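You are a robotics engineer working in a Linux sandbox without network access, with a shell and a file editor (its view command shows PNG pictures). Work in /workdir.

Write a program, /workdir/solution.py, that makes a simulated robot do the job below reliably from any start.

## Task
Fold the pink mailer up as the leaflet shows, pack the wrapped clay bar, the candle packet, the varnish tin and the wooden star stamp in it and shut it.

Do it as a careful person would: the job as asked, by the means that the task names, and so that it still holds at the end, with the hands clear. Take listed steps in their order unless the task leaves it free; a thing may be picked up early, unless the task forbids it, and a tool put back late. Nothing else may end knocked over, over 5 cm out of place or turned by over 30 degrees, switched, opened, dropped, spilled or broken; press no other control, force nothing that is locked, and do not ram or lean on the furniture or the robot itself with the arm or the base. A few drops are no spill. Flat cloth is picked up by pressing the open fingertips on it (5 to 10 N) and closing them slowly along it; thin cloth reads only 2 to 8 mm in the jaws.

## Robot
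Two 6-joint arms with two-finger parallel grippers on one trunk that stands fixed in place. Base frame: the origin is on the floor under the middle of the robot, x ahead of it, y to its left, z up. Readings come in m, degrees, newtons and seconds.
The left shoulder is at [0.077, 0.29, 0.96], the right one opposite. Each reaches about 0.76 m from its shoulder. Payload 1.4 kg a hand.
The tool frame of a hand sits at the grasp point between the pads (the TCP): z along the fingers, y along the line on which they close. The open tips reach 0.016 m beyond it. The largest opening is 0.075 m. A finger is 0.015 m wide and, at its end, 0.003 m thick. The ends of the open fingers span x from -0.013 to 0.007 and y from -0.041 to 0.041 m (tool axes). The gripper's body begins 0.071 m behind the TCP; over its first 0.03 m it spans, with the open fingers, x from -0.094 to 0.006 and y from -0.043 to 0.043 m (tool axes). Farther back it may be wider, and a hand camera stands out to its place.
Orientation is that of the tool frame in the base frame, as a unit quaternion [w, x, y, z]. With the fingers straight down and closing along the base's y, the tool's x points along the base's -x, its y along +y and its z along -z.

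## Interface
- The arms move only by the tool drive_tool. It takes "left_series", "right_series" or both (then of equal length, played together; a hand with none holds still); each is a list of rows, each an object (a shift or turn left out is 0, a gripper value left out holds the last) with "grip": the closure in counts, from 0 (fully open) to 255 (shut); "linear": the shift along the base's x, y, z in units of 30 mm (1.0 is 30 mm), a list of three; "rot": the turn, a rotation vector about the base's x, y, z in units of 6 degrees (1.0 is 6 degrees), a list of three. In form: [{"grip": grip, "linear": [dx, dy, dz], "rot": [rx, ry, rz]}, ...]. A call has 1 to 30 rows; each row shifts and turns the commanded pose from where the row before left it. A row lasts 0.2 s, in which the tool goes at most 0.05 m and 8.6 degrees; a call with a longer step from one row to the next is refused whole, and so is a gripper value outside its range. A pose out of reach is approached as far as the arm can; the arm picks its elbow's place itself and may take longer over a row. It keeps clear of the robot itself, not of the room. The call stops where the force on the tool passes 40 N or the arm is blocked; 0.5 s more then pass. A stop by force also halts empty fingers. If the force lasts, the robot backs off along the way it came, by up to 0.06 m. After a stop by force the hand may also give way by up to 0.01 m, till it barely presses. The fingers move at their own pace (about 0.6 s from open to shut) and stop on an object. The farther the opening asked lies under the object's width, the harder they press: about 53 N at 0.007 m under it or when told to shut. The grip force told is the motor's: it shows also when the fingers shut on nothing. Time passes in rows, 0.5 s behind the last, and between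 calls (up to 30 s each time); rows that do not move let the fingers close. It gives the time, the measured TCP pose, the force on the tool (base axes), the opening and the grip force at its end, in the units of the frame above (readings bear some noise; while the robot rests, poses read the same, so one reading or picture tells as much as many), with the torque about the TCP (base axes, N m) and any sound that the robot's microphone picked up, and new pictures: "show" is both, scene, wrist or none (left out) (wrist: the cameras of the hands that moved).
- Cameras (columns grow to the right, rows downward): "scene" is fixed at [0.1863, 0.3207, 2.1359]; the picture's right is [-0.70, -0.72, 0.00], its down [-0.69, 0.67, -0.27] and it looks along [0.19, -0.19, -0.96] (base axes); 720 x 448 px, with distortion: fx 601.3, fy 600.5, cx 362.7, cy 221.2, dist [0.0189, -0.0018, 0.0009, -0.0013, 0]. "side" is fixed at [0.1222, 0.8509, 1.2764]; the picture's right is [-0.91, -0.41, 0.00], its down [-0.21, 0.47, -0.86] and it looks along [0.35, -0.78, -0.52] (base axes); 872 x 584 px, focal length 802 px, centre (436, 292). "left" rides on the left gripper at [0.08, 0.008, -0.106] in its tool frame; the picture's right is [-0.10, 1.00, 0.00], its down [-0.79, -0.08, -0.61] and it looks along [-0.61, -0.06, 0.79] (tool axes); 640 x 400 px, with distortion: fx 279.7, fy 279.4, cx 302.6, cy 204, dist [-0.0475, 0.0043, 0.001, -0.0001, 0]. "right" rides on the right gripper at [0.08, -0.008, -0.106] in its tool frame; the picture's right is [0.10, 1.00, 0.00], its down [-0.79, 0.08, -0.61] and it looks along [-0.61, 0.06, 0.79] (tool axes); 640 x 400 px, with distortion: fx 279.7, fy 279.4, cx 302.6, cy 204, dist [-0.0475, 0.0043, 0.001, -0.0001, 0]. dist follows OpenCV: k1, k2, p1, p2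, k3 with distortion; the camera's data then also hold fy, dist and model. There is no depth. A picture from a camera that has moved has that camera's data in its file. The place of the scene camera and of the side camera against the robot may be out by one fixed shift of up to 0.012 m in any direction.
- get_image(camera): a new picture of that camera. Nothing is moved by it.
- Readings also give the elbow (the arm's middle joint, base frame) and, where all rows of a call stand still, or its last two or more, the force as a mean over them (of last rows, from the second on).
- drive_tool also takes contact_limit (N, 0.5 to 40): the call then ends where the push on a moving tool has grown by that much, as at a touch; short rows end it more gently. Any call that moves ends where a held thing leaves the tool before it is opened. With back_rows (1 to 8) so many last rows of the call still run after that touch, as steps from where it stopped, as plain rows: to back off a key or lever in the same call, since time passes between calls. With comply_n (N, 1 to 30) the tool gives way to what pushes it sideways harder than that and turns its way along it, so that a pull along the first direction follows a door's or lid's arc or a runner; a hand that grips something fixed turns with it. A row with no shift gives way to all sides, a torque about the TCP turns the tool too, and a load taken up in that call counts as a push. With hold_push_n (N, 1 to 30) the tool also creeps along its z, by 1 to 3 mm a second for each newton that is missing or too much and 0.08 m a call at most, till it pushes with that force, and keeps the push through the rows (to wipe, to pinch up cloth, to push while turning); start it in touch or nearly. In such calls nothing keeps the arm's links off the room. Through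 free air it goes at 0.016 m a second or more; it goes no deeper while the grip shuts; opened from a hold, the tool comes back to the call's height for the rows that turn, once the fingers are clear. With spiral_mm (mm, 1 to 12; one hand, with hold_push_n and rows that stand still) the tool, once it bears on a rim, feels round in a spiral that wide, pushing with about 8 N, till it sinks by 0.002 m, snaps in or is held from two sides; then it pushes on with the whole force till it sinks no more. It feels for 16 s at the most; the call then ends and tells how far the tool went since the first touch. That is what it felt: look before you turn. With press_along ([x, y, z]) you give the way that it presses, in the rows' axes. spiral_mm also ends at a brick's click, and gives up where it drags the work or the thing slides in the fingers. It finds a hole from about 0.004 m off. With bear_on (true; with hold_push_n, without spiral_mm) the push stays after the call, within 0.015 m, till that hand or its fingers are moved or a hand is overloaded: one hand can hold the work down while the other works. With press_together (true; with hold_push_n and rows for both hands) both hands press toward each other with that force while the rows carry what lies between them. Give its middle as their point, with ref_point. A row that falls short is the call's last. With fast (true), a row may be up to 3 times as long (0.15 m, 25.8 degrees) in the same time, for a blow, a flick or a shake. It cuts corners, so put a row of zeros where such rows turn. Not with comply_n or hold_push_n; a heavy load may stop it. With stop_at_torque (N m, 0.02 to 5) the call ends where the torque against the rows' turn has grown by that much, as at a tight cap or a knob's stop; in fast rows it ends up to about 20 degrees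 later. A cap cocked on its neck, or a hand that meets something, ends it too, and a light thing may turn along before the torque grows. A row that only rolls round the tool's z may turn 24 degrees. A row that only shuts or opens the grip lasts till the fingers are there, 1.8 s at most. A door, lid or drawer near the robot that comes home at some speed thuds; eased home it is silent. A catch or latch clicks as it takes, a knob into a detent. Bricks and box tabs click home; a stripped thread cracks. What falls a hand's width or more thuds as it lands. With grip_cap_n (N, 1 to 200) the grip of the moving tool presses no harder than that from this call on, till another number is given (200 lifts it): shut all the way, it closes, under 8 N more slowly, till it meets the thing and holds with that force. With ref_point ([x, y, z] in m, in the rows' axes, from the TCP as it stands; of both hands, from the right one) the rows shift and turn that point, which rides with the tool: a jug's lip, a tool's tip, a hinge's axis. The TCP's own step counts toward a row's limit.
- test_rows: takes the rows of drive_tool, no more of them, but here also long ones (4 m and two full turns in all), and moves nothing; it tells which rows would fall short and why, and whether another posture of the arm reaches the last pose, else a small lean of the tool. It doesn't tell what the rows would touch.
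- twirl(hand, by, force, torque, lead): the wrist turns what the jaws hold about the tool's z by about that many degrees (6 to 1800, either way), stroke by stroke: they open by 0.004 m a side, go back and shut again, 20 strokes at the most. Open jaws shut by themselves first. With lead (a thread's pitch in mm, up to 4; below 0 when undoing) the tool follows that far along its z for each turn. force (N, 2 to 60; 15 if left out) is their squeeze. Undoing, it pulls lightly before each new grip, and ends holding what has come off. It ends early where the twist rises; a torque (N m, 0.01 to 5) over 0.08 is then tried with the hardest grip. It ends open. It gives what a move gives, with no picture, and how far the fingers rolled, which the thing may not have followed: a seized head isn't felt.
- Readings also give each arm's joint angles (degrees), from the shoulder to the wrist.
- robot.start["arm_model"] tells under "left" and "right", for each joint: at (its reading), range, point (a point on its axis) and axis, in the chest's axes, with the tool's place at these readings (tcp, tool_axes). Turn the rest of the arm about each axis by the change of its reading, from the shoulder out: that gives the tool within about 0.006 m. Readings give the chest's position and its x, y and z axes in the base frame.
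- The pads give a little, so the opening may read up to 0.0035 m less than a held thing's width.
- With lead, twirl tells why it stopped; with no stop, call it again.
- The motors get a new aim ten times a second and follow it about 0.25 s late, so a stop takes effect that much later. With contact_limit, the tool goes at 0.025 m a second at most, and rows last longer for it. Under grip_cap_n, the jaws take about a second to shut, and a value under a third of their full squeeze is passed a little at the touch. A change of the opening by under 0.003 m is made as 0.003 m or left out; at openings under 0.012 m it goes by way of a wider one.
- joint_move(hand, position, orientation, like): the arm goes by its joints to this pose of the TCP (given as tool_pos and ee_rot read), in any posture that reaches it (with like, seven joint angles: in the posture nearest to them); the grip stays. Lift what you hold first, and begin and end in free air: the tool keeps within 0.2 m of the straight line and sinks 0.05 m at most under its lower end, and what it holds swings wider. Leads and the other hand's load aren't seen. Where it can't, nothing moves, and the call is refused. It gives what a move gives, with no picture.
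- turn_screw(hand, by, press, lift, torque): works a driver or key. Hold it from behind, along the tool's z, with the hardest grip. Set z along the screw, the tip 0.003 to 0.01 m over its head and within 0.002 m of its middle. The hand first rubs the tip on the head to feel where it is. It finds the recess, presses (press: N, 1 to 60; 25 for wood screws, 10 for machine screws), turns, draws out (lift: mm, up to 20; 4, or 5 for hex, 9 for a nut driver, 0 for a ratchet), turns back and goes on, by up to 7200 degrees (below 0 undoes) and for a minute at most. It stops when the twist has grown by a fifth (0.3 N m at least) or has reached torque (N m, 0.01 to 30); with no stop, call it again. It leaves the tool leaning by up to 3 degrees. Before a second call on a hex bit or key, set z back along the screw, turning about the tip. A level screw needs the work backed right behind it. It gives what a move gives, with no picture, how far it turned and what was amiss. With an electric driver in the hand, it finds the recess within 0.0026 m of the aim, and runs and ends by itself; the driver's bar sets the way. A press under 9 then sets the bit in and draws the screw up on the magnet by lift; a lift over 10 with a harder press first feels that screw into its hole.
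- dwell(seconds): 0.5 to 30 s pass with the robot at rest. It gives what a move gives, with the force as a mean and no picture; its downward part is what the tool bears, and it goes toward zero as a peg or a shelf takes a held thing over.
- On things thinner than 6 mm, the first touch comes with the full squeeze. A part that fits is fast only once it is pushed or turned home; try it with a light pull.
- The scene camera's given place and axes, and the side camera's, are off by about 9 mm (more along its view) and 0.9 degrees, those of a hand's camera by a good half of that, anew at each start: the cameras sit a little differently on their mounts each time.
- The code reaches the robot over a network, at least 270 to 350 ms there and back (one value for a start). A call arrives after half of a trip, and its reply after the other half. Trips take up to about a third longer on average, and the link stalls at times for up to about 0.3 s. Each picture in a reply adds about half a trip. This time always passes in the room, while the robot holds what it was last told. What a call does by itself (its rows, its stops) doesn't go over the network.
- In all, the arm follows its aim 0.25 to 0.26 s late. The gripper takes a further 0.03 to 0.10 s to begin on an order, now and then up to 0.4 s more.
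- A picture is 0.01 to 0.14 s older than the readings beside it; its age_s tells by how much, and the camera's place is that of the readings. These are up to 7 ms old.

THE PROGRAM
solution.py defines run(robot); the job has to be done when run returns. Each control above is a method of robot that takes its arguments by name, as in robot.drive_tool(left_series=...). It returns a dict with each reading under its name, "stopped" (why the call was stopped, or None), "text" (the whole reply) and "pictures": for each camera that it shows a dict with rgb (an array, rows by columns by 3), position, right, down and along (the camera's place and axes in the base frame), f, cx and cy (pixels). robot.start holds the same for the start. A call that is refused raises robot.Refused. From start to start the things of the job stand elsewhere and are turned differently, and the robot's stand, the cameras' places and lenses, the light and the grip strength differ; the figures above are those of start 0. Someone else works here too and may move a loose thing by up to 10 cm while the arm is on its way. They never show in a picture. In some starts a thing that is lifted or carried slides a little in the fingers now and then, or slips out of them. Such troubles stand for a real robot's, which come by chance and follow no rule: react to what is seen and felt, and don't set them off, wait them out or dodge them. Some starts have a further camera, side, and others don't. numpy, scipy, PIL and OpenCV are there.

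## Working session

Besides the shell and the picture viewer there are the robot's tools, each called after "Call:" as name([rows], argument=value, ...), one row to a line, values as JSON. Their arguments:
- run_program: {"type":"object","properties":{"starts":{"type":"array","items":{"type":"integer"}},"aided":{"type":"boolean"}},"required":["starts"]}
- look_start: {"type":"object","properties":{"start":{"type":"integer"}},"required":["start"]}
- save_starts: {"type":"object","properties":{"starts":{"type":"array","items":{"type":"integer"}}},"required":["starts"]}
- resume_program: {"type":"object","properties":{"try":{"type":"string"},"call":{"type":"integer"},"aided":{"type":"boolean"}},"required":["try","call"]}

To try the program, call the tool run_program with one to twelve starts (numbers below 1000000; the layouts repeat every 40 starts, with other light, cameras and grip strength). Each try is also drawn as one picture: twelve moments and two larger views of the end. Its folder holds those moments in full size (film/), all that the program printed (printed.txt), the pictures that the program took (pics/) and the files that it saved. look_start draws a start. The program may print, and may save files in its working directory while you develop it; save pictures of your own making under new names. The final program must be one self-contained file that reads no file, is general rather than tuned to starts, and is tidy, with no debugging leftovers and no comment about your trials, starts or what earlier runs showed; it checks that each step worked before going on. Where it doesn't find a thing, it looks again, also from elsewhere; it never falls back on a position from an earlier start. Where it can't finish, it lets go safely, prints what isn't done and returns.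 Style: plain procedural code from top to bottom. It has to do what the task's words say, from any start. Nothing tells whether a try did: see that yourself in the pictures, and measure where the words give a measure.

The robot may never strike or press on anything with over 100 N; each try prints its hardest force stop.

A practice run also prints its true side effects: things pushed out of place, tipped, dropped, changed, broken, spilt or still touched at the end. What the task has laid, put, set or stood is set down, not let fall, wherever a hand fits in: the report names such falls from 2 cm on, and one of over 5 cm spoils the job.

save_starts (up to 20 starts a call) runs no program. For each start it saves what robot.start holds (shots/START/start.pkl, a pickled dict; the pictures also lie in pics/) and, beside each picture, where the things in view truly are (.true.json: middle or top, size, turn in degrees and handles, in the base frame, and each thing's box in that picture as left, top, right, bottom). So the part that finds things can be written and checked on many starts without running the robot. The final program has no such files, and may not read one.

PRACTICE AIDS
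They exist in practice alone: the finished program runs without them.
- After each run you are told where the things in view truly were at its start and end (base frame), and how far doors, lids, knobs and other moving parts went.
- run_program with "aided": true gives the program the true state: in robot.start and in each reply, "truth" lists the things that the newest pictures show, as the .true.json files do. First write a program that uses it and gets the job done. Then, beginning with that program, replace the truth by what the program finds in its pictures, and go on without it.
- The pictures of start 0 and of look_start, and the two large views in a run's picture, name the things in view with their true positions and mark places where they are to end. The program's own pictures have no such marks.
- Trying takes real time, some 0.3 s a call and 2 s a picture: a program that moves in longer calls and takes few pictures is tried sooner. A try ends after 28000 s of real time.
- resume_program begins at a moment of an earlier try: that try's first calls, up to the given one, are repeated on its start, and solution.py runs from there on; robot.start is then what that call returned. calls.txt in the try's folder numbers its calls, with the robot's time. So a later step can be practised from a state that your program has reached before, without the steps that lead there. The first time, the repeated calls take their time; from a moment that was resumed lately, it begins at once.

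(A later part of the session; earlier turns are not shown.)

```bash
cd /workdir && cat src/a_core.py src/a_shape.py
```

```text
"""Fold the pink mailer, pack the four things in it and shut it.

Lengths are in millimetres and angles in degrees throughout. The mailer's own frame has its
origin on the table under the middle of its floor, x to its right wall and y to its lid.
"""
import re
from itertools import chain as chained, islice, product

import cv2
import numpy as np
from scipy.spatial import cKDTree
from scipy.spatial.distance import cdist

HANDS = ("left", "right")
SIDE = {"left": 1, "right": -1}
TABLE = 740.0
CARD = 3.0
UP = np.array([0.0, 0.0, 1.0])
S = {}


class Setback(Exception):
    """A step has not worked; the text says how."""


def other(hand):
    return HANDS[1 - HANDS.index(hand)]


# ---------------------------------------------------------------- rotations

def turn(vector):
    return cv2.Rodrigues(np.radians(np.asarray(vector, float)))[0]


def turn_of(matrix):
    return np.degrees(cv2.Rodrigues(np.ascontiguousarray(matrix))[0].ravel())


def about_z(angle):
    return turn([0, 0, angle])


def wrap(angle):
    return (angle + 180) % 360 - 180


def unit(v):
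    return np.asarray(v, float) / np.linalg.norm(v)


def bearing(v):
    return np.degrees(np.arctan2(v[1], v[0]))


def square_up(matrix):
    u, _, v = np.linalg.svd(matrix)
    return u @ v


def from_quaternion(q):
    sine = np.linalg.norm(q[1:])
    return turn(np.array(q[1:]) / max(sine, 1e-9) * 2 * np.degrees(np.arctan2(sine, q[0])))


def to_quaternion(matrix):
    v = np.radians(turn_of(matrix))
    angle = max(np.linalg.norm(v), 1e-9)
    return [float(np.cos(angle / 2))] + [float(x) for x in v / angle * np.sin(angle / 2)]


def attitude(heading, pitch=0.0, roll=0.0):
    """Fingers down, heels to the heading; pitch swings the tips there, roll swings them to its left."""
    return about_z(heading) @ turn([roll, 0, 0]) @ turn([0, -pitch, 0]) @ np.diag([-1.0, 1.0, -1.0])


# ---------------------------------------------------------------- the arms

JOINTS = [0, 1, 3, 4, 5, 6]
STIFFNESS = np.array([80.0, 80.0, 80.0, 10.0, 10.0, 10.0])       # N m per radian
DEAD_BAND = np.array([0.25, 1.3, 0.9, 0.9, 0.75, 0.55])          # lag that friction causes
SAG = np.array([0.0, 0.07, 0.1, 0.6, 0.6, 0.0])                  # degrees per N m of weight
LINK_MASS = np.array([1.47, 0.98, 0.47, 0.4, 0.6])
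TIP = np.array([0.0, 0.0, 16.0])
OPEN = 75.0
# Calibration: joint offsets, turn and shift of the base, turn and shift of the hand's camera.
CAL_SPREAD = np.array([1.2, 1.2, 0.8, 2.8, 1.2, 4.0, 0.5, 0.8, 1.0, 7, 5, 2, 0.35, 0.35, 0.35, 5, 5, 5])


def read_joints(hand):
    """The joint angles, refined with the finer reading of the tool's pose."""
    reply = S["reply"]
    place = np.array(reply[hand + "_tool_pos"]) * 1000
    q = np.array(reply[hand + "_joint angles"])[JOINTS]
    finer = solve(S[hand], place, from_quaternion(reply[hand + "_ee_rot"]), q)[0]
    return q + np.clip(finer - q, -0.05, 0.05)


def set_up_arms(robot):
    S.clear()
    S.update(robot=robot, reply=robot.start, box=None, folds={}, items={}, fixtures=np.zeros((1, 3)),
             scene=None, load=None, sightings=[], fingertips={}, heard=[], holder=None)
    chest = np.array(robot.start["chest position"]) * 1000
    for hand in HANDS:
        model = robot.start["arm_model"][hand]
        axis = np.array(model["axis"])[JOINTS]
        S[hand] = arm = dict(
            at=np.array(model["at"])[JOINTS], limits=np.array(model["range"])[JOINTS],
            point=np.array(model["point"])[JOINTS] * 1000 + chest,
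            axis=axis / np.linalg.norm(axis, axis=1)[:, None],
            tcp=np.array(model["tcp"]) * 1000 + chest, axes=square_up(np.array(model["tool_axes"]).T),
            cal=np.zeros(18), dead=DEAD_BAND.copy(), bias=np.zeros(6), drag=np.zeros(6),
            push=np.zeros(6), width=OPEN, lags=[])
        arm["q"] = arm["aim"] = read_joints(hand)
        arm["sent"] = chain(arm, arm["q"])[:2]
        lens = robot.start["pictures"][hand]
        place, axes = arm["sent"]
        arm["mount"] = (axes.T @ (np.array(lens["position"]) * 1000 - place),
                        axes.T @ square_up(np.c_[lens["right"], lens["down"], lens["along"]]))


def chain(arm, q):
    """Place and axes of the TCP by the arm's model, and a point on each joint with its axis."""
    axes, shift = np.eye(3), np.zeros(3)
    points, lines = np.empty((6, 3)), np.empty((6, 3))
    for i in range(6):
        points[i], lines[i] = axes @ arm["point"][i] + shift, axes @ arm["axis"][i]
        axes = axes @ turn(arm["axis"][i] * (q[i] - arm["at"][i]))
        shift = points[i] - axes @ arm["point"][i]
    return axes @ arm["tcp"] + shift, axes @ arm["axes"], points, lines


def solve(arm, place, axes, q):
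    """Joint angles near q that put the model's TCP there, and by how much they miss."""
    q = np.array(q, float)
    for _ in range(40):
        p, a, points, lines = chain(arm, q)
        miss = np.r_[place - p, np.radians(turn_of(axes @ a.T)) * 200]
        if np.linalg.norm(miss) < 0.01:
            break
        jacobian = np.vstack([np.cross(lines, p - points).T, lines.T * 200])
        step = jacobian.T @ np.linalg.solve(jacobian @ jacobian.T + 4 * np.eye(6), miss)
        q += np.degrees(step * min(1, 0.3 / np.abs(step).max()))
    return q, np.linalg.norm(miss)


def sag(arm, q):
    _, axes, p, lines = chain(arm, q)
    centres = np.array([(p[1] + p[2]) / 2, (p[2] + p[3]) / 2, (p[3] + p[4]) / 2, p[4], p[5] + 20 * axes[:, 2]])
    torque = np.zeros(6)
    for j in range(1, 5):
        lever = LINK_MASS[j - 1:] @ (centres[j - 1:] - p[j]) / 1000
        torque[j] = 9.81 * (lever[0] * lines[j, 1] - lever[1] * lines[j, 0])
    return SAG * torque


BASE_PIVOT = np.array([430.0, 0.0, TABLE])


def true_pose(arm, q, cal=None):
    """Where the fingertips truly are at these readings, and the tool's axes."""
    cal = arm["cal"] if cal is None else cal
    place, axes = chain(arm, q + cal[:6] + sag(arm, q))[:2]
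    base = turn(cal[6:9])
    return base @ (place + axes @ TIP - BASE_PIVOT) + BASE_PIVOT + cal[9:12], base @ axes


def camera_pose(arm, q, cal=None):
    cal = arm["cal"] if cal is None else cal
    tip, axes = true_pose(arm, q, cal)
    return tip + axes @ (arm["mount"][0] + cal[15:18] - TIP), axes @ turn(cal[12:15]) @ arm["mount"][1]


def joints_for(arm, tip, axes, near=None):
    """The readings at which the fingertips are truly there, and the room left to the joints' ends."""
    cal = arm["cal"]
    base = turn(cal[6:9])
    axes = base.T @ axes
    place = base.T @ (tip - BASE_PIVOT - cal[9:12]) + BASE_PIVOT - axes @ TIP
    if near is None:
        wrist = place - axes @ [44.0, 0.0, 166.0] - arm["point"][0]
        bearing = np.degrees(np.arctan2(wrist[1], wrist[0]))
        heel = np.degrees(np.arctan2(-axes[1, 0], -axes[0, 0]))
        near = np.array([bearing * arm["axis"][0, 2], 45.0, 95.0, 30.0, 90.0, 0.0])
        near[5] = -wrap(heel - bearing) * arm["axis"][0, 2]
    q, miss = solve(arm, place, axes, near)
    q = q - cal[:6] - sag(arm, q - cal[:6])
    room = np.minimum(q - arm["limits"][:, 0], arm["limits"][:, 1] - q)
    room[2] -= 12
    return q, room.min() if miss < 0.1 else -90.0


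def tip_now(hand):
    return true_pose(S[hand], read_joints(hand))


def tip_meant(hand):
    return true_pose(S[hand], S[hand]["q"])


# ---------------------------------------------------------------- moving

def to(tip=None, axes=None, width=None, push=(0, 0, 0), free=False, step=None):
    """A waypoint: place of the fingertips, tool axes, opening, and the force that the tips are to exert
    (with the torque about them, where there are six numbers).

    A free waypoint is reached by any clear way rather than along a line; step is its own pace."""
    return dict(tip=tip, axes=axes, width=width, push=np.r_[push, np.zeros(6 - len(push))], free=free, step=step)


def yield_of(arm, q, push):
    """How far the joints give under a force at the fingertips."""
    place, axes, points, lines = chain(arm, q)
    return np.degrees((np.cross(lines, place + axes @ TIP - points) @ push[:3] + lines @ push[3:]) / 1000 / STIFFNESS)


def plan_leg(arm, start, goal, count):
    """The rows of one leg: joint angles, force and opening for each."""
    q, push, width = start
    tip, axes = true_pose(arm, q)
    end_tip = tip if goal["tip"] is None else np.asarray(goal["tip"], float)
    end_axes = axes if goal["axes"] is None else goal["axes"]
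    width = width if goal["width"] is None else goal["width"]
    swing = turn_of(end_axes @ axes.T)
    rows = []
    for k in np.arange(1, count + 1) / count:
        q, room = joints_for(arm, tip + (end_tip - tip) * k, turn(swing * k) @ axes, q)
        if room < 0:
            raise Setback("a pose that the job needs is out of reach")
        rows.append((q, push + (goal["push"] - push) * k, width))
    return rows


def leg_length(arm, start, goal, step, swing):
    poses = [true_pose(arm, start[0])] + [true_pose(arm, row[0]) for row in plan_leg(arm, start, goal, 3)]
    far = max(np.linalg.norm(b[0] - a[0]) for a, b in zip(poses, poses[1:])) * 3
    wide = max(np.linalg.norm(turn_of(b[1] @ a[1].T)) for a, b in zip(poses, poses[1:])) * 3
    firm = np.linalg.norm((goal["push"] - start[1])[:3]) / 4
    return int(np.ceil(max(far / (goal["step"] or step), wide / swing, firm, 1) - 1e-6))


def move(left=None, right=None, step=30.0, swing=7.0, rest=0, show=None, **options):
    """Take one or both hands through their waypoints together; step and swing are the pace of a row."""
    ways = {hand: way if isinstance(way, list) else [way]
            for hand, way in zip(HANDS, (left, right)) if way is not None}
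    for hand in list(ways):
        if ways[hand][0]["free"]:
            travel(hand, ways[hand][0], show if len(ways[hand]) == 1 else None)
            ways[hand] = ways[hand][1:]
    ways = {hand: way for hand, way in ways.items() if way}
    if not ways:
        return
    plans = {hand: [(S[hand]["q"], S[hand]["push"], S[hand]["width"])] for hand in ways}
    for leg in range(max(map(len, ways.values()))):
        goals = {hand: way[leg] if leg < len(way) else to(push=way[-1]["push"]) for hand, way in ways.items()}
        count = max(leg_length(S[hand], plans[hand][-1], goals[hand], step, swing) for hand in ways)
        for hand in ways:
            plans[hand] += plan_leg(S[hand], plans[hand][-1], goals[hand], count)
    aims = {hand: [aim_for(S[hand], *row) for row in plan[1:] + plan[-1:] * rest] for hand, plan in plans.items()}
    send(aims, show, **options)


def aim_for(arm, q, push, width):
    """The pose to command so that the soft joints come to q against friction and the force."""
    arm["drag"] = np.clip(arm["drag"] + (q - arm["q"]) / 0.15, -1, 1)
    arm.update(q=q, push=push, width=width)
    aim = q + arm["drag"] * arm["dead"] + arm["bias"] + yield_of(arm, q, push)
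    arm["aim"] = np.clip(aim, arm["limits"][:, 0] + 0.5, arm["limits"][:, 1] - 0.5)
    return chain(arm, arm["aim"])[:2] + (width,)


def send(aims, show=None, **options):
    """Command the poses in turn."""
    series, leads_to = {hand: [] for hand in aims}, []
    for k, poses in enumerate(zip(*aims.values())):
        steps = [(place - S[hand]["sent"][0], turn_of(axes @ S[hand]["sent"][1].T))
                 for hand, (place, axes, _) in zip(aims, poses)]
        parts = int(max(max(np.linalg.norm(d) / 49.5, np.linalg.norm(r) / 8.5) for d, r in steps)) + 1
        leads_to += [k] * parts
        for hand, (place, axes, width), (d, r) in zip(aims, poses, steps):
            series[hand] += [dict(linear=(d / parts / 30).tolist(), rot=(r / parts / 6).tolist(),
                                  grip=int(round(255 * (1 - width / OPEN))))] * parts
            S[hand]["sent"] = (place, axes)
    for first in range(0, len(leads_to), 30):
        extra = dict(show=show) if show and first + 30 >= len(leads_to) else {}
        reply = call("drive_tool", **{hand + "_series": rows[first:first + 30] for hand, rows in series.items()}, **extra, **options)
        lost = re.search(r"row (\d+).*left the tool", reply["text"])
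        if lost:
            last = {hand: S[hand]["sent"] + (S[hand]["width"],) for hand in HANDS}
            for hand in HANDS:
                S[hand]["sent"] = chain(S[hand], read_joints(hand))[:2]
            reached = leads_to[min(first + int(lost[1]), len(leads_to) - 1)]
            for hand in set(HANDS) - set(aims):
                send({hand: [last[hand]] * 2})
            return send({hand: poses[reached:] for hand, poses in aims.items()}, show, **options)
        if reply["stopped"] or "out of reach" in reply["text"]:
            for hand in HANDS:
                take_stock(hand)
            raise Setback("a move was cut short: " + str(reply["stopped"] or "out of reach"))


def call(name, **arguments):
    try:
        reply = getattr(S["robot"], name)(**arguments)
    except S["robot"].Refused as refusal:
        for hand in HANDS:
            take_stock(hand)
        raise Setback("a call was refused: " + str(refusal))
    if "clock" in reply:
        S["reply"] = reply
    S["heard"] += re.findall("click", reply["text"])
    return reply


def drive(hand, way, **pace):
    move(**{hand: way}, **pace)


def opening(hand):
    return S["reply"][hand + "_width"] * 1000


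def astray(hand):
    return tip_now(hand)[0] - tip_meant(hand)[0]


def insist(holds, fault):
    if not holds:
        raise Setback(fault)


def take_stock(hand):
    """After a move that was cut short, go on from where the arm is."""
    arm = S[hand]
    arm.update(q=read_joints(hand), push=np.zeros(6), drag=np.zeros(6))
    arm["sent"] = chain(arm, arm["q"])[:2]


def anchor(hand):
    """Set the commanded pose outright, in free air, so that the rows count from a known place."""
    arm = S[hand]
    place, axes = chain(arm, arm["q"])[:2]
    like = np.insert(arm["q"], 2, 0.0).tolist()
    call("joint_move", hand=hand, position=(place / 1000).tolist(), orientation=to_quaternion(axes), like=like)
    arm.update(sent=(place, axes), aim=arm["q"].copy(), drag=np.zeros(6))


def learn_friction(hand):
    """Refit each joint's lag from the moves that ended in free air."""
    arm = S[hand]
    arm["lags"].append((arm["drag"].copy(), arm["aim"] - read_joints(hand)))
    drag, lag = (np.array(x) for x in zip(*arm["lags"][-24:]))
    for j in range(6):
        sure = np.abs(drag[:, j]) > 0.99
        rows = np.vstack([np.c_[drag[sure, j], np.ones(sure.sum())], np.eye(2)])
        arm["dead"][j], arm["bias"][j] = np.linalg.lstsq(rows, np.r_[lag[sure, j], DEAD_BAND[j], 0], rcond=None)[0]


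def give_of(arm, q):
    """How far the fingertips give way for each newton, as a matrix."""
    place, axes, points, lines = chain(arm, q)
    levers = np.cross(lines, place + axes @ TIP - points)
    return levers.T @ (levers / STIFFNESS[:, None]) / 1000


def force_short(hand):
    """The further force that would bring the fingertips to where they are meant to be."""
    arm = S[hand]
    return np.linalg.solve(give_of(arm, arm["q"]) + 1.5 * np.eye(3), tip_meant(hand)[0] - tip_now(hand)[0])


def strive(hand, way, more):
    """Go to a waypoint with some more force than it asks; gives what to add at the next one, by how far this falls short."""
    drive(hand, dict(way, push=way["push"] + np.r_[more, 0, 0, 0]), step=6, swing=4, rest=2)
    return more + 0.5 * force_short(hand)


# ---------------------------------------------------------------- the mailer's shape

def both_halves(half):
    return np.vstack([half, np.array(half)[::-1] * [-1, 1]])


# Each panel as it lies flat: the panel that it hangs on, how far out their crease is and which way, its outline.
PANELS = {
    "floor": (None, 0.0, (0, 0), both_halves([(93.3, -56.5), (93.3, 56.5)])),
    "front": ("floor", 56.5, (0, -1), both_halves([(7, -107.5), (10.5, -115.2), (91, -115.2), (91, -56.5)])),
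    "back": ("floor", 56.5, (0, 1), both_halves([(91, 56.5), (91, 115.5)])),
    "lid": ("back", 115.5, (0, 1), both_halves([(82, 115.5), (82, 225)])),
    "tuck": ("lid", 225.0, (0, 1), both_halves([(78.5, 225), (78.5, 254), (76.5, 262.5), (72, 269.8), (65, 275.2), (56, 277.4)]))}
EAR = np.array([(90, 58.7), (139.5, 58.7), (143.3, 63), (143.3, 97.5), (117.8, 111.4), (90, 113.3)])
SIDE_PANELS = {
    "front ear": ("front", 90.0, (EAR * [1, -1])[::-1]),
    "back ear": ("back", 90.0, EAR),
    "wall": ("floor", 93.3, [(93.3, -57.9), (152.3, -57.9), (152.3, 57.9), (93.3, 57.9)]),
    "top": ("{} wall", 152.3, [(152.3, -54.3), (159.1, -54.3), (159.1, 54.3), (152.3, 54.3)]),
    "inner": ("{} top", 159.1, [(159.1, -54), (217, -50.8), (217, -41), (219.7, -38.5), (219.7, -20.5), (217, -18),
                                (217, 18), (219.7, 20.5), (219.7, 38.5), (217, 41), (217, 50.8), (159.1, 54)]),
    "wing": ("lid", 82.0, [(82, 117), (86, 117), (98.7, 122.6), (109.5, 131.2), (117.5, 140.2), (124.3, 149.3),
                           (133, 164), (133, 200.7), (82, 218)])}
PANELS.update({f"{side} {name}": (parent.format(side), crease, (-SIDE[side], 0),
                                  (np.array(outline) * [-SIDE[side], 1])[::-SIDE[side]])
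               for side in HANDS for name, (parent, crease, outline) in SIDE_PANELS.items()})


def placed(box, points):
    """From the mailer's frame to the robot's; box is its x, y and turn."""
    return np.asarray(points, float) @ about_z(box[2]).T + [box[0], box[1], TABLE]


def panel_poses(box, folds):
    """For each panel, the turn and shift that take its flat outline to where it is."""
    poses = {None: (about_z(box[2]), placed(box, [0, 0, CARD / 2]))}
    for name, (parent, crease, outward, _) in PANELS.items():
        out = np.array([*outward, 0.0])
        fold = turn(folds.get(name, 0.0) * np.array([out[1], -out[0], 0.0]))
        axes, shift = poses[parent]
        poses[name] = (axes @ fold, shift + axes @ (out - fold @ out) * crease)
    return poses


def flat(points):
    return np.c_[points, np.zeros(len(points))]


def speckle(outline, gap=14.0):
    """Points all over a panel."""
    xs, ys = (np.arange(low + gap / 2, high, gap) for low, high in zip(outline.min(0), outline.max(0)))
    inside = [(x, y) for x in xs for y in ys if cv2.pointPolygonTest(outline.astype(np.float32), (x, y), False) > 0]
    rim = [np.linspace(a, b, int(np.linalg.norm(b - a) / gap) + 2)[1:] for a, b in zip(outline, np.roll(outline, -1, 0))]
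    return flat(np.vstack(rim + inside))


SPECKLES = {name: speckle(panel[3]) for name, panel in PANELS.items()}


def mailer_points(box, folds):
    poses = panel_poses(box, folds)
    return np.vstack([SPECKLES[name] @ poses[name][0].T + poses[name][1] for name in PANELS])


# ---------------------------------------------------------------- the things that go in it

# Length, width, the heights between which it is coloured, that colour, and whether it has a white label.
ITEMS = {"clay bar": (62, 40, 1, 18, (0.72, -0.7), True),
         "candle packet": (60, 30, 1, 18, (-0.68, -0.73), True),
         "varnish tin": (39, 39, 12, 19, (-0.72, 0.7), False),
         "star stamp": (34, 34, 1, 18, (0.55, -0.83), False)}


def item_outline(name):
    half = np.array(ITEMS[name][:2]) / 2
    if name == "varnish tin":
        return half * [about_z(angle)[:2, 0] for angle in range(0, 360, 20)]
    return half * [(1, 1), (1, -1), (-1, -1), (-1, 1)]


SPECKLES.update({name: speckle(item_outline(name)) + 16 * UP for name in ITEMS})


# ---------------------------------------------------------------- getting about without touching anything

def beads(start, end, first, last, count):
    """A row of balls, each as place and radius."""
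    start, end = np.r_[start, first], np.r_[end, last]
    return start + np.arange(count)[:, None] / (count - 1) * (end - start)


# In the tool's axes, from the fingertips: the gripper with its camera, and one finger at the middle.
GRIPPER = np.vstack([beads((-44, 0, -182), (-44, 0, -120), 32, 32, 3), beads((-5, 0, -150), (80, 0, -126), 9, 18, 4)]
                    + [beads((x, -30, -102), (x, 30, -102), 17, 17, 3) for x in (-80, -44, -8)])
FINGER = np.vstack([beads((0, 2, -5), (-4, 10, -72), 5, 12, 6), beads((-22, 4, -30), (-84, 9, -76), 6, 11, 5)])
MARGINS = np.array([22.0, 25.0, 15.0, 12.0])      # to the things, the other arm, the table and the robot's body


def balls(arm, q, width):
    """The arm as balls: upper arm, forearm, wrist, gripper and fingers."""
    cal = arm["cal"]
    place, axes, p, lines = chain(arm, q + cal[:6] + sag(arm, q))
    bend = p[2] + 72 * turn(-42 * lines[2]) @ unit(p[3] - p[2])
    out = np.sign(lines[4] @ (p[4] - p[5])) * lines[4]
    hand = np.vstack([GRIPPER, FINGER + [0, width / 2, 0, 0], FINGER * [1, -1, 1, 1] - [0, width / 2, 0, 0]])
    hand[:, :3] = place + (hand[:, :3] + TIP) @ axes.T
    whole = np.vstack([beads(p[1], p[2], 42, 42, 6), beads(bend, p[3], 40, 34, 7), beads(p[3], p[4] - 40 * out, 34, 34, 3),
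                       beads(p[4] + 10 * out, p[4] + 28 * out, 36, 36, 2), hand])
    whole[:, :3] = (whole[:, :3] - BASE_PIVOT) @ turn(cal[6:9]).T + BASE_PIVOT + cal[9:12]
    return whole


def surroundings(hand, apart_from=None):
    """What a hand has to keep clear of: points on the things, and the other arm as it is and as it is told to be."""
    points = [S["fixtures"]] + [placed(item, SPECKLES[name]) for name, item in S["items"].items() if name != apart_from]
    if S["box"] is not None:
        points.append(mailer_points(S["box"], S["folds"]))
    arm = S[other(hand)]
    return cKDTree(np.vstack(points)), np.vstack([balls(arm, q, arm["width"]) for q in (arm["q"], arm["aim"])])


def clearances(arm, q, width, around):
    things, rival = around
    own = balls(arm, q, width)[4:]
    centre, radius = own[:, :3], own[:, 3]
    body = np.minimum(np.maximum(centre[:, 0] - 170, centre[:, 2] - 925), np.maximum(centre[:, 0] - 80, np.abs(centre[:, 1]) - 120))
    return np.array([(things.query(centre, distance_upper_bound=120)[0] - radius).min(),
                     (cdist(centre, rival[:, :3]) - radius[:, None] - rival[:, 3]).min(),
                     (centre[:, 2] - radius).min() - TABLE, (body - radius)[2:].min()])


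def joint_steps(arm, stations, step, swing):
    """Joint angles from station to station, no further apart than that for the fingertips."""
    rows = []
    for a, b in zip(stations, stations[1:]):
        poses = [chain(arm, a + (b - a) * k)[:2] for k in (0, 0.5, 1)]
        count = 2 * max(max(np.linalg.norm(u[0] - v[0]) / step, np.linalg.norm(turn_of(u[1] @ v[1].T)) / swing)
                        for u, v in zip(poses, poses[1:]))
        rows += list(np.linspace(a, b, int(max(count, np.abs(b - a).max() / swing / 1.5)) + 2)[1:])
    return rows


def find_route(hand, goal, width):
    """Stations between the arm's joint angles and the goal's that keep it clear, and by how much they fail to."""
    arm, around = S[hand], surroundings(hand)
    ends = [(q, chain(arm, q)[0], np.minimum(clearances(arm, q, width, around), MARGINS)) for q in (arm["q"], goal)]
    low, high = (arm["limits"] + [[4, -4], [4, -4], [16, -16], [4, -4], [4, -4], [4, -4]]).T

    def fault(vias):
        total = 0.0
        for q in joint_steps(arm, [arm["q"], *vias, goal], 30, 12)[:-1]:
            need = np.min([MARGINS] + [gaps - 4 + 0.2 * np.linalg.norm(chain(arm, q)[0] - place) for _, place, gaps in ends], 0)
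            total += np.maximum(need - clearances(arm, q, width, around), 0).sum()
        return total

    def drawn_back(q, back, up):
        place, axes = chain(arm, q)[:2]
        return np.clip(solve(arm, place - back * axes[:, 2] + up * UP, axes, q)[0], low, high)
    best, chance = (fault([]), []), np.random.default_rng(0)
    shifts = [(60, 40), (0, 90), (110, 0), (60, 120)]
    for attempt in range(200):
        if best[0] < 3:
            break
        if attempt < len(shifts):
            vias = [drawn_back(q, *shifts[attempt]) for q in (arm["q"], goal)]
            vias.insert(1, np.mean(vias, 0))
        else:
            vias = np.array(best[1] or np.linspace(arm["q"], goal, 5)[1:-1])
            nudge = chance.normal(size=6) * chance.choice([5, 12, 25])
            vias = list(np.clip(vias + np.outer(chance.random(3) < 0.6, nudge), low, high))
        best = min(best, (fault(vias), vias), key=lambda route: route[0])
    return best[1], best[0]


def travel(hand, way, show=None):
    """Take a hand to a waypoint through free air."""
    arm = S[hand]
    goal, room = joints_for(arm, way["tip"], way["axes"])
    width = arm["width"] if way["width"] is None else way["width"]
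    vias, fault = find_route(hand, goal, max(width, arm["width"])) if room >= 0 else ([], np.inf)
    insist(fault <= 40, "there is no clear way for the " + hand + " arm")
    rows = joint_steps(arm, [arm["q"], *vias, goal], 45, 8) + [goal] * (2 if show else 1)
    send({hand: [aim_for(arm, q, np.zeros(6), width) for q in rows]}, show)


def is_free(hand, way, around, margin=8.0):
    """Whether the arm reaches a waypoint with room to spare, and without touching anything there."""
    q, room = joints_for(S[hand], way["tip"], way["axes"])
    return room > 5 and (clearances(S[hand], q, way["width"], around) > [margin, 15, -4, 6]).all()


def back_off():
    """Set down what is carried, let go of the card, and take both hands out of it."""
    S["holder"] = None
    for hand in HANDS:
        for back, up in ((45, 75), (0, 100), (80, 20)):
            try:
                if S["load"] and opening(hand) > 20 and S[hand]["width"] == 0:
                    drive(hand, to(np.r_[tip_meant(hand)[0][:2], TABLE + S["load"][1][2] + CARD]), step=6, rest=2)
                if clearances(S[hand], S[hand]["q"], S[hand]["width"], surroundings(hand))[[0, 2]].min() < 40:
                    tip, axes = tip_meant(hand)
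                    drive(hand, to(), rest=1)
                    drive(hand, to(width=np.clip(opening(hand) + 12, 30, OPEN)), rest=2, grip_cap_n=200)
                    drive(hand, to(tip - back * axes[:, 2] + up * UP), step=15)
                break
            except Setback as trouble:
                print("Backing off:", trouble)
    S["load"] = None
```

```bash
cd /workdir && cat src/d_fold.py
```

```text
# ---------------------------------------------------------------- handling the card

CORNER = np.array([6.0, 0.0, 0.0])      # the corner of the shut fingertips that leads when they are pitched


def work_with(hand):
    """The steps are written for the left hand; for the right one the mailer's frame is mirrored."""
    S["mirror"] = SIDE[hand]
    return hand, other(hand)


def at(x, y, z):
    return placed(S["box"], [S["mirror"] * x, y, z])


def along(x, y, z):
    return about_z(S["box"][2]) @ np.array([S["mirror"] * x, y, z], float)


def facing(heading, pitch=0.0, roll=0.0):
    return attitude(S["box"][2] + 90 + S["mirror"] * (heading - 90), pitch, S["mirror"] * roll)


def leaning(outward, lean, pitch, away=(1, 0, 0)):
    """Jaws across a crease, the heels pointing away along it, the hand leaning outward from it."""
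    lengthwise = np.cross(outward, UP)
    return turn(-lean * lengthwise) @ attitude(bearing(np.sign(lengthwise @ away) * lengthwise), pitch)


def touch(point, axes, push=(0, 0, 0), part=CORNER, width=0.0, **manner):
    """A waypoint that brings a given part of the fingertips to a point."""
    return to(np.asarray(point, float) - axes @ part, axes, width, push, **manner)


def fold(name):
    return S["folds"].get(name, 0.0)


def crease_torque(angle, length):
    """N mm that it takes to bend a fresh crease of this length so far."""
    return length / 186 * min(8 * angle, 70 + 2.2 * angle)


def ray(outward, angle):
    """The direction of a flap that has been raised by an angle, and the way that its end then moves."""
    c, s = np.cos(np.radians(angle)), np.sin(np.radians(angle))
    return c * outward + s * UP, c * UP - s * outward


def pinch(hand, what, way=None):
    drive(hand, way or to(width=0), rest=4)
    rep('pinch ' + what, hand)
    insist(0.9 < opening(hand) < 9, "the jaws have missed the " + what)


def let_go(hand):
    tip = tip_meant(hand)[0]
    drive(hand, [to(tip, push=-3 * UP), to(tip + 8 * UP), to(tip + 80 * UP)], step=20)


# ---------------------------------------------------------------- bringing the blank to where both hands can work

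def short_of_leaflet(box):
    """This pose of the mailer, or one so much nearer that it keeps clear of the leaflet."""
    points = (mailer_points(box, S["folds"]) - placed(S["leaflet"], [0, 0, 0])) @ about_z(S["leaflet"][2])
    room = (0.45 * points[:, 2] - points[:, 0])[np.abs(points[:, 1]) < 225].min(initial=500)
    return box + [min(0, room - 16), 0, 0]


def change_to(goal, start=None):
    start = S["box"] if start is None else start
    return np.r_[goal[:2] - start[:2], wrap(goal[2] - start[2])]


def poses_between(start, change, count):
    return [start] + [short_of_leaflet(start + k * change) for k in np.linspace(0, 1, count)[1:]]


def choose_stations():
    """The long walls are raised with the lid toward the nearer hand, all the rest with the lid away from the robot."""
    S["first"] = "left" if abs(wrap(S["box"][2])) < 90 else "right"
    S["sideways"] = short_of_leaflet(np.array([max(440, S["edge"] + 105), -60.0 * SIDE[S["first"]], 90.0 - 90 * SIDE[S["first"]]]))
    S["beyond"] = np.clip(400 - S["sideways"][0], 0, 45)      # where the blank lies near, the hands take it further out
    x, y, angle = S["leaflet"]
    S["station"] = np.array([min(max(425, S["edge"] + 85), x + y * np.tan(np.radians(angle)) - 200), 0.0, -90.0])
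    swept = poses_between(S["box"], change_to(S["sideways"]), 9) + poses_between(S["sideways"], change_to(S["station"], S["sideways"]), 9)
    needed = np.any([footprint(box, 25) for box in swept], 0).astype(np.uint8)
    cv2.rectangle(needed, *cells(placed(S["station"], [(-300, -170, 0), (300, 150, 0)])).tolist(), 1, -1)
    S["out of the way"] = cv2.distanceTransform(1 - needed, cv2.DIST_L2, 5) * GRID


PRESS_SPOTS = np.array([(side * x, y, CARD) for side in (1, -1) for x, y in (
    (195, 30), (195, -30), (170, 0), (125, 35), (125, -35), (118, 85), (118, -85), (110, 180), (60, 200), (50, 250),
    (0, 250), (60, 140), (60, -90), (30, -90), (70, 0))])


def at_ease(hand, path):
    """The most upright attitude in which the arm reaches all along a path near the table."""
    way = max(path - S[hand]["point"][0], key=lambda v: np.linalg.norm(v[:2]))
    return attitude(bearing(way), max(8.0, (np.linalg.norm(way[:2]) - 410) / 4.5))


def pressing_pair(poses):
    """Two spots far apart on the blank that the hands can press on all along its way, as their paths; or None."""
    paths = np.array([placed(box, PRESS_SPOTS) for box in poses]).swapaxes(0, 1)
    usable = {}
    for hand in HANDS:
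        around = (cKDTree(S["fixtures"]), np.zeros((1, 4)))
        usable[hand] = [path for path in paths if path[:, 0].min() > S["edge"] + 25 and at_ease(hand, path)[2, 2] < -0.72
                        and all(is_free(hand, touch(point + 2 * UP, at_ease(hand, path)), around) for point in path[::3])]
    pair = max(product(*usable.values()), key=lambda ab: (ab[0] - ab[1])[:, 1].min(), default=None)
    return pair if pair and (pair[0] - pair[1])[:, 1].min() > 110 else None


def slide_blank(goal):
    """Press on the blank with both hands and carry it toward a pose, by one stroke."""
    change = change_to(goal)
    change /= np.ceil(max(abs(change[2]) / 65, 0.01))
    for share in ([1, 1, 1], [0.5, 0.5, 0.5], [0.5, 0.5, 0], [0.25, 0.25, 0.25]):
        poses = poses_between(S["box"], change * share, 7)
        pair = pressing_pair(poses)
        if pair:
            break
    insist(pair, "the hands cannot both reach the blank")
    ways = {}
    for hand, path in zip(HANDS, pair):
        axes = at_ease(hand, path)
        drag = [2.6 * unit(b - a + 1e-6) - 7 * UP for a, b in zip(path, path[1:])]
        ways[hand] = ([touch(path[0] + 60 * UP, axes, free=True), touch(path[0] + 8 * UP, axes), touch(path[0], axes, -UP, step=2.5),
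                       touch(path[0], axes, -7 * UP), touch(path[0], axes, drag[0])]
                      + [touch(p, axes, f) for p, f in zip(path[1:], drag)]
                      + [touch(path[-1], axes, -4 * UP), touch(path[-1] + 6 * UP, axes), touch(path[-1] + 70 * UP, axes)])
    if clearances(S["left"], joints_for(S["left"], ways["left"][0]["tip"], ways["left"][0]["axes"])[0], 0, surroundings("left"))[1] < 20:
        stand_aside("right")
    move(**ways, step=14)
    S["box"] = S["box"] + 0.85 * (poses[-1] - S["box"])


# ---------------------------------------------------------------- the front and back walls

def hold_down(hand, spot, axes):
    drive(hand, [touch(spot + 80 * UP, axes, free=True), touch(spot + 8 * UP, axes), touch(spot, axes, -UP, step=2.5),
                 touch(spot, axes, -18 * UP)], step=20)


def scoop(hand, edge, outward, width=50.0):
    """Get a finger under the cut edge of a long flat flap; gives the means to place that finger, or None.

    One corner of the pad lifts the edge by friction. The finger then rocks about that corner till its
    other corner hangs below the card, leans back and slips in."""
    lengthwise = np.cross(outward, UP)
    side = np.sign(lengthwise[0])

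    def finger(point, pitch, lean, push=(0, 0, 0), skew=0.0, **manner):
        axes = turn(-lean * lengthwise) @ attitude(bearing(side * lengthwise) - side * skew, pitch)
        return touch(point, axes, push, np.array([-7.0, side * width / 2, 0.0]), width, **manner)
    start, press = edge + 8 * outward, -4 * outward
    drive(hand, [finger(start + 40 * UP, -2, 10, skew=16, free=True), finger(start + 8 * UP, -2, 10, skew=16),
                 finger(start, -2, 10, -UP, 16, step=2), finger(edge - outward, -2, 10, press - UP, 16, step=1.5),
                 finger(edge - outward, -2, 10, press - 7 * UP, 16)])
    edge = edge + (np.clip(astray(hand) @ outward, -5, 5) - 1) * outward
    rep('seat', hand)
    top = edge + 24 * UP - 1.5 * outward
    drive(hand, [finger(edge + UP, -2, 10, press, 16, step=0.7), finger(top, -2, 7, press, 16, step=5),
                 finger(top, 32, 7, press, 16), finger(top + UP, 32, 22, press)], swing=4)
    rep('top', hand, pic='scene')
    if astray(hand) @ outward < -10:
        drive(hand, finger(top + 25 * outward + 20 * UP, 32, 22))
        return None
    drive(hand, [finger(top + 2 * UP, 32, 45, press / 2), finger(top - 12 * outward + 12 * UP, 32, 50, press / 4, step=5)], swing=5)
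    return finger


def astride(hinge, outward, angle, reach, pitch, width, **manner):
    """A waypoint for the jaws on either side of a flap that stands at an angle."""
    return to(hinge + reach * ray(outward, angle)[0], leaning(outward, 90 - angle, pitch), width, **manner)


def by_lid(wall, lid, torque=0.0, press=0.0, width=0.0, depth=66.0, **manner):
    """A waypoint for the jaws on tuck and lid, which then bend the back wall like a rod.

    wall and lid are their angles to the table, torque is what the wall's crease takes."""
    out = along(0, 1, 0)
    (radial, onward), rod = ray(out, wall), (162 - depth) * ray(out, lid)[0]
    own = np.sign(lid - wall) * crease_torque(abs(lid - wall), 164)
    force = (torque - own) / 59 * onward - press * radial
    return to(at(S["beyond"], 56.5, 1.5) + 59 * radial + rod, leaning(out, 90 - lid, 28), width,
              np.r_[force, np.cross(force, rod) + own * np.cross(out, UP)], **manner)


def by_front(hand, angle, torque=0.0, press=0.0, width=0.0, lift=0.0, x=None, **manner):
    """A waypoint for the jaws on the front wall."""
    out, hinge = along(0, -1, 0), placed(S["box"], [-SIDE[hand] * (x or S["beyond"]), -56.5, 1.5 + lift])
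    return to(hinge + 14 * ray(out, angle)[0], leaning(out, 90 - angle, 36, hinge - S[hand]["point"][0]), width,
              np.r_[-press * UP, torque * np.cross(out, UP)], **manner)


def take_lid(hand):
    """Get the jaws round the end of the lid, off the table or where it already stands up."""
    out, wall, lid = along(0, 1, 0), fold("back"), fold("back") + fold("lid")
    if 59 * ray(out, wall)[0][2] + 162 * ray(out, lid)[0][2] > 28:
        end = by_lid(wall, lid, depth=0)["tip"]
        drive(hand, [astride(end, out, max(lid, 36), 50, 28, 70, free=True), astride(end, out, max(lid, 36), -25, 28, 70)], step=15)
        wall, lid = max(wall, 28), max(lid, 42)
    else:
        finger = next(filter(None, (scoop(hand, at(S["beyond"] + x, 277.4, -0.5), out) for x in (-30, -10, -42))), None)
        insist(finger, "the finger does not get under the lid")
        drive(hand, [finger(at(S["beyond"] - 30, 56.5, 1.5) + 200 * ray(out, a)[0], 32, 52, 0.7 * ray(out, a)[1]) for a in (15, 25)], step=15)
        wall, lid = 28, 42
    drive(hand, [by_lid(wall, lid, 60, width=50, depth=30), by_lid(wall, lid, 60, width=50)], step=15)
    pinch(hand, "lid", by_lid(wall + 2, lid, 120))


def raise_front(hand, helper):
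    """With its back wall set, the blank tilts on the lid; the helper takes the front wall and bends it well past square."""
    back, out = at(S["beyond"], 56.5, 1.5), along(0, 1, 0)
    drive(helper, astride(back, -out, 24, 215, 36, 60, free=True))
    drive(hand, by_lid(22, 22, -30, 1), swing=5, rest=1)
    rep('tilt', hand, pic='scene')
    drive(helper, astride(back, -out, 24, 127, 36, 60), step=20)
    pinch(helper, "front wall")
    move(**{hand: [by_lid(30, 23), by_lid(37, 22, 0, 1), by_lid(39, 19, 0, 1)],
            helper: [by_front(helper, 45, 120, lift=28), by_front(helper, 60, 190, lift=5), by_front(helper, 70, 220, 4, step=3)]}, step=15)


def raise_long_walls():
    """The creases spring back, so each wall is bent far beyond square."""
    hand, helper = work_with(S["first"])
    if fold("front") < 25:
        hold_down(helper, at(20, -25, CARD), facing(0, 15, 25))
        take_lid(hand)
        drive(hand, [by_lid(a, a - 5, crease_torque(a, 186), 3) for a in (50, 75, 100)], swing=5, rest=1)
        rep('back', hand, helper, pic='scene')
        drive(hand, [by_lid(75, 75, 150, 3), by_lid(55, 55, 0, 1)], swing=5)
        let_go(helper)
        S["folds"].update(back=55.0, lid=0.0)
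        raise_front(hand, helper)
    else:
        hold_by_front(helper, fold("front"), 0)
        take_lid(hand)
        drive(hand, by_lid(39, 19, 0, 1), swing=5)
    drive(helper, [by_front(helper, a, crease_torque(a, 186) + 35 * max(0, a - 132), np.interp(a, [110, 143], [7, 11]))
                   for a in (110, 135, 143)], swing=5, rest=2)
    rep('front', hand, helper, pic='scene')
    drive(helper, [by_front(helper, 110, 150, 7), by_front(helper, 80, 0, 8)], swing=5)
    drive(hand, [by_lid(*stage) for stage in ((65, 55, 120, 3), (90, 68, 240, 6), (112, 76, 300, 8), (130, 80, 330, 9), (146, 82, 720, 10))],
          step=10, swing=5, rest=2)
    rep('back', hand, helper, pic='scene')
    drive(hand, [by_lid(138, 84, 330, 5), by_lid(125, 84, 200, 4), by_lid(105, 86, 100, 3), by_lid(88, 88, 0, 1)], step=10, swing=5)
    move(**{hand: to(width=40), helper: to(width=40)}, rest=2)
    move(**{hand: by_lid(86, 76, width=40, depth=-25), helper: by_front(helper, 80, width=40, lift=80)})
    S["holder"] = None
    S["folds"].update(front=79.0, back=78.0, lid=-33.0, tuck=0.0)
    stand_aside(hand)
    inspect(helper, "back", "lid", "front")
    insist(min(fold("front"), fold("back")) > 62, "the front and back walls do not stand")


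# ---------------------------------------------------------------- holding and shifting the box

def take_hold(hand):
    """Note how the box lies in a hand that has gripped it."""
    tip, axes = tip_now(hand)
    S["hold"] = (hand, axes.T @ (placed(S["box"], [0, 0, 0]) - tip), axes.T @ about_z(S["box"][2])[:, 0])


def follow_hold():
    hand, middle, right = S["hold"]
    tip, axes = tip_now(hand)
    S["box"] = np.r_[(tip + axes @ middle)[:2], bearing(axes @ right)]


def square_to(hand, outward, middle):
    """A panel lies flat between the jaws: correct the box's turn, and its place so that the panel's middle fits."""
    tip, axes = tip_now(hand)
    normal = axes[:, 1] * np.sign(axes[:, 1] @ outward)
    level = unit(normal * [1, 1, 0])
    shift = normal @ (tip - middle) / (normal @ level)
    S["box"] = S["box"] + np.r_[shift * level[:2], wrap(bearing(level) - bearing(outward))]


def release(lean=0.0):
    """Take the holding hand off the front wall; it leans away by so much as it rises."""
    hand, S["holder"] = S["holder"], None
    if hand:
        tip, axes = tip_meant(hand)
        drive(hand, to(tip), rest=1)
        drive(hand, to(width=38), rest=2)
        drive(hand, [to(tip + 14 * UP, turn(lean * about_z(S["box"][2])[:, 0]) @ axes), to(tip + 100 * UP)])


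def hold_by_front(hand, angle, x=50.0):
    if S["holder"] != hand:
        release()
        if not is_free(hand, by_front(hand, angle, width=56, lift=10, x=x), surroundings(hand), -50):
            stand_aside(other(hand))
        drive(hand, [by_front(hand, angle - 4, width=56, lift=110, x=x, free=True), by_front(hand, angle - 2, width=56, lift=10, x=x)])
        pinch(hand, "front wall", by_front(hand, angle, lift=10, x=x))
        square_to(hand, along(0, -1, 0), at(0, -56.5, 1.5))
        S["holder"] = hand
    drive(hand, by_front(hand, angle, 0, 12, lift=10, x=x), rest=1)
    take_hold(hand)
    S["folds"]["front"] = angle


def shift_box(goal, holder):
    """Slide the box to a pose by the hand that holds it."""
    change, push = change_to(goal), S[holder]["push"]
    if np.abs(change / [8, 8, 3]).max() > 1:
        drive(holder, to(), rest=1)
        take_hold(holder)
        tip, axes = tip_meant(holder)
        held = (tip - at(0, 0, 0)) @ about_z(S["box"][2])
        drive(holder, [to(placed(box, held), about_z(box[2] - S["box"][2]) @ axes) for box in poses_between(S["box"], change, 7)[1:]],
              step=15, swing=5, rest=2)
        follow_hold()
        drive(holder, to(push=push), rest=1)


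def hold_at_station(holder, angle):
    """Take the box by its front wall and bring it to its station; a quarter turn takes one hand after the other."""
    change = change_to(S["station"])
    if abs(change[2]) > 55:
        nearer = "left" if change[2] > 0 else "right"
        hold_by_front(nearer, angle)
        shift_box(S["box"] + change * 0.55, nearer)
        release()
    if abs(change[2]) > 20:
        stand_aside(other(holder))
    hold_by_front(holder, angle)
    shift_box(S["station"], holder)


# ---------------------------------------------------------------- the ears and side walls

def fold_ear(hand, end):
    """Push the left ear of the front (-1) or back (1) wall round, till it springs back to square."""
    out = along(-1, 0, 0)

    def tip(angle, force=0.0, off=6.0, reach=37.0):
        upward, inward = ray(along(0, end, 0), np.interp(angle, [70, 150], [64, 54]) if end > 0 else 80)
        hinge = at(-90, 56.5 * end, 1.5) + 25 * upward
        c, s = np.cos(np.radians(angle)), np.sin(np.radians(angle))
        radial, onward = c * out + s * inward, c * inward - s * out
        axes = leaning(out, np.interp(angle, [0, 150], [38, 28]), np.interp(angle, [0, 150], [20, 18 + 18 * end]))
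        return to(hinge + reach * radial - off * onward, axes, 0, force * onward)
    start = tip(0, off=36, reach=42)
    drive(hand, [to(start["tip"] + 50 * out + 90 * UP, start["axes"], 0, free=True), to(start["tip"] + 30 * out + 15 * UP), start])
    drive(hand, [tip(a, crease_torque(a, 55) / 38) for a in (0, 20, 40, 60, 80, 100, 120, 135, 148, 158)], step=8, rest=1)
    rep('ear', hand, pic='scene')
    drive(hand, [tip(130, 1.3), tip(112, 0.7), tip(90), tip(80, off=18)], step=12)
    drive(hand, to(tip_meant(hand)[0] + 90 * UP + 30 * out))


def nudge_back_wall(hand):
    """Push the back wall upright again, near its left corner."""
    axes = leaning(along(-1, 0, 0), 66, 22)
    drive(hand, [to(at(-190, 96, 100), axes, 0, free=True), to(at(-130, 96, 45)), to(at(-76, 96, 28)),
                 to(at(-76, 65, 30), push=along(0, -4, 0), step=6)], rest=1)
    rep('nudge', hand, pic='scene')
    drive(hand, [to(at(-76, 90, 30), step=5), to(at(-130, 96, 45)), to(at(-190, 96, 100))])


def beside(way, height, push=(0, 0), **manner):
    """A waypoint for the shut fingers, so far outside the foot of the left wall and so high."""
    out = along(-1, 0, 0)
    return to(at(-93.3 - way, 0, height), leaning(out, np.interp(way, [105, 150], [60, 48]), 20), 0, push[1] * UP - push[0] * out, **manner)


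def raise_side(hand, holder):
    """The holder tilts the box, so that a finger gets under the left flap and can push it upright."""
    crease, pivot = np.cross(along(-1, 0, 0), UP), at(93.3, 0, 0)
    (grip, level), push, tilt = tip_meant(holder), S[holder]["push"], turn(9 * crease)
    drive(hand, beside(170, 70, free=True))
    move(**{hand: beside(160, 16), holder: to(pivot + tilt @ (grip - pivot), tilt @ level, push=-2 * UP)}, step=15, swing=3, rest=1)
    drive(hand, beside(105, 18), step=12)
    move(**{hand: [beside(92, 50), beside(84, 58, (0.5, 1))], holder: [to(grip, level, push=-2 * UP), to(grip, push=push)]}, step=8)
    drive(hand, [beside(62, 76, (1, 1)), beside(35, 88, (1.5, 0.5)), beside(0, 92, (2, 0))], step=12, rest=1)
    rep('raised', hand, holder, pic='scene')
    drive(hand, [beside(45, 80), beside(90, 55), beside(135, 60), beside(150, 165)], step=20)
    follow_hold()


def fold_ears(side):
    """Turn in both ears of a side, and give its flap a first bend so that it clears them later."""
    hand, holder = work_with(side)
    ears, wall = [side + " front ear", side + " back ear"], side + " wall"
    hold_at_station(holder, 80)
    inspect(hand)
    for end, ear in zip((-1, 1), ears):
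        if fold(ear) < 60:
            fold_ear(hand, end)
            S["folds"][ear] = 90.0
    if side == S["first"]:
        nudge_back_wall(hand)
    if fold(wall) < 25:
        raise_side(hand, holder)
        S["folds"][wall] = 42.0
    inspect(hand, wall, *ears)
    insist(min(map(fold, ears)) > 60 and fold(wall) > 25, "the " + side + " ears and flap have not stayed")


def slacken(hand, force):
    """Ease a firm grip to a light one."""
    firm = opening(hand)
    for cap in (force, force - 1, force - 2):
        drive(hand, to(width=0), rest=8, grip_cap_n=cap)
        if opening(hand) > firm + 0.25:
            break
        drive(hand, to(width=0), rest=2, grip_cap_n=200)


def draw_ears_down(hand, taken, depth):
    """A light grip takes the back ear along, and with it the back wall upright, and slides on the front ear."""
    goal, push = taken + depth * along(0, -0.55, -1), 4.0
    for _ in range(5):
        drive(hand, to(goal, push=-push * UP, step=3), rest=1)
        short = depth + 0.42 * push - (taken - tip_now(hand)[0])[2]
        if short < 1.5:
            break
        push += 2
    drive(hand, to(push=-push * UP), rest=3, grip_cap_n=200)
    drive(hand, to(push=-14 * UP), rest=1)
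    rep(f'firm {short:.1f} {push:.1f}', hand, pic='scene')


def clamp_ears(hand):
    """Take both ears of a side in one pinch; gives the place where they were taken."""
    drive(hand, [to(at(-90, 17, 155), leaning(along(-1, 0, 0), 0, 46), 36, free=True), to(at(-90, 17, 28), step=20)], rest=1)
    drive(hand, to(width=0), rest=12, grip_cap_n=8)
    rep('light', hand, pic='scene')
    insist(1.5 < opening(hand) < 7, "the jaws have missed the ears")
    taken = tip_now(hand)[0]
    draw_ears_down(hand, taken, 9)
    return taken


def astride_side(outer, inner, push=(0, 0), **manner):
    """A waypoint for both fingertips, each given by its way inward from the left wall's foot and its height."""
    out, span, middle = along(-1, 0, 0), np.subtract(inner, outer), np.add(inner, outer) / 2
    return to(at(middle[0] - 93.3, 0, middle[1]), leaning(out, bearing(span), 20), np.linalg.norm(span),
              push[1] * UP - push[0] * out, **manner)


def roll_over(hand):
    """Raise the left wall and roll its inner half over the ears."""
    drive(hand, [beside(150, 165, free=True), beside(150, 25), beside(85, 25)], step=20)
    for stage in ([((-90, 22), (-70, 65), (0.5, 1))],
                  [((-60, 20), (-32, 80), (1, 0.5)), ((-28, 28), (4, 94), (1.5, 0))],
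                  [((-12, 30), (26, 94), (2, -1)), ((-2, 32), (42, 87), (2, -2))],
                  [((-2, 40), (47, 76), (1.5, -3)), ((-2, 44), (47, 63), (1, -3))],
                  [((-2, 44), (47, 52), (0, -3)), ((-2, 38), (45, 38), (0, -3))]):
        drive(hand, [astride_side(*jaws) for jaws in stage], step=5, swing=4, rest=2)
    rep('over', hand, pic='scene')


def squeeze_home(hand):
    """Squeeze the inner wall home, and draw its tabs down into their slots with a light grip."""
    drive(hand, [astride_side((-2, z), (way, z), (0, -1.5)) for way, z in ((39, 25), (30, 21), (22, 21))], step=5, rest=2)
    rep('roll', hand, pic='scene')
    S["heard"] = []
    drive(hand, astride_side((3, 21), (3.01, 21)), rest=4)
    rep('shut', hand, pic='scene')
    insist(5 < opening(hand) < 12, "the inner wall does not come home")
    slacken(hand, 8)
    for z, force in ((17, 6), (13, 10), (10, 14), (8, 18)):
        drive(hand, astride_side((3, z), (3.01, z), (0, -force)), step=2, rest=2)
        rep('slide', hand, pic='scene')
        if S["heard"]:
            break
    drive(hand, astride_side((3, 14), (3.01, 14)))
    drive(hand, astride_side((-10, 14), (17, 14)), rest=1, grip_cap_n=200)
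    drive(hand, astride_side((-10, 95), (17, 95)))
    insist(S["heard"], "the " + hand + " wall's tabs have not clicked home")
    drive(hand, [to(at(-89, 0, 90), facing(0, 0, 20), 0), to(at(-89, 0, 70)), to(at(-89, 0, 63), step=2), to(at(-89, 0, 61), push=-20 * UP)], rest=2)
    rep('seat', hand, pic='scene')
    let_go(hand)


def lock_side(side):
    """Roll a side wall home. It closes only over ears that lie level, so the other hand sees to that from the far side."""
    hand, holder = side, other(side)
    parts, taken = [side + " wall", side + " top", side + " inner"], None
    if fold(holder + " inner") > 60:
        work_with(holder)
        drive(holder, [to(at(-90, 0, 95), leaning(along(-1, 0, 0), 0, 20), 36, free=True), to(at(-90, 0, 35))])
        drive(holder, to(width=0), rest=3)
        insist(5 < opening(holder) < 12, "the jaws have missed the side wall")
        square_to(holder, along(-1, 0, 0), at(-90, 0, 1.5))
        drive(holder, to(push=-12 * UP), rest=1)
    else:
        hold_by_front(hand, 88)
        inspect(holder)
        work_with(holder)
        taken = clamp_ears(holder)
        release()
        S["folds"].update(front=88.0, back=80.0)
    inspect(hand)
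    work_with(hand)
    roll_over(hand)
    if taken is not None:
        slacken(holder, 9)
        draw_ears_down(holder, taken, 18)
    squeeze_home(hand)
    S["folds"].update(dict.fromkeys(parts, 90.0), back=88.0)
    stand_aside(hand)
    tip = tip_meant(holder)[0]
    drive(holder, to(tip), rest=1)
    drive(holder, to(width=30), rest=2)
    drive(holder, to(tip + 145 * UP))
    stand_aside(holder)
    inspect(hand, *parts)
    insist(min(map(fold, parts)) > 60, "the " + side + " wall has sprung open")
```

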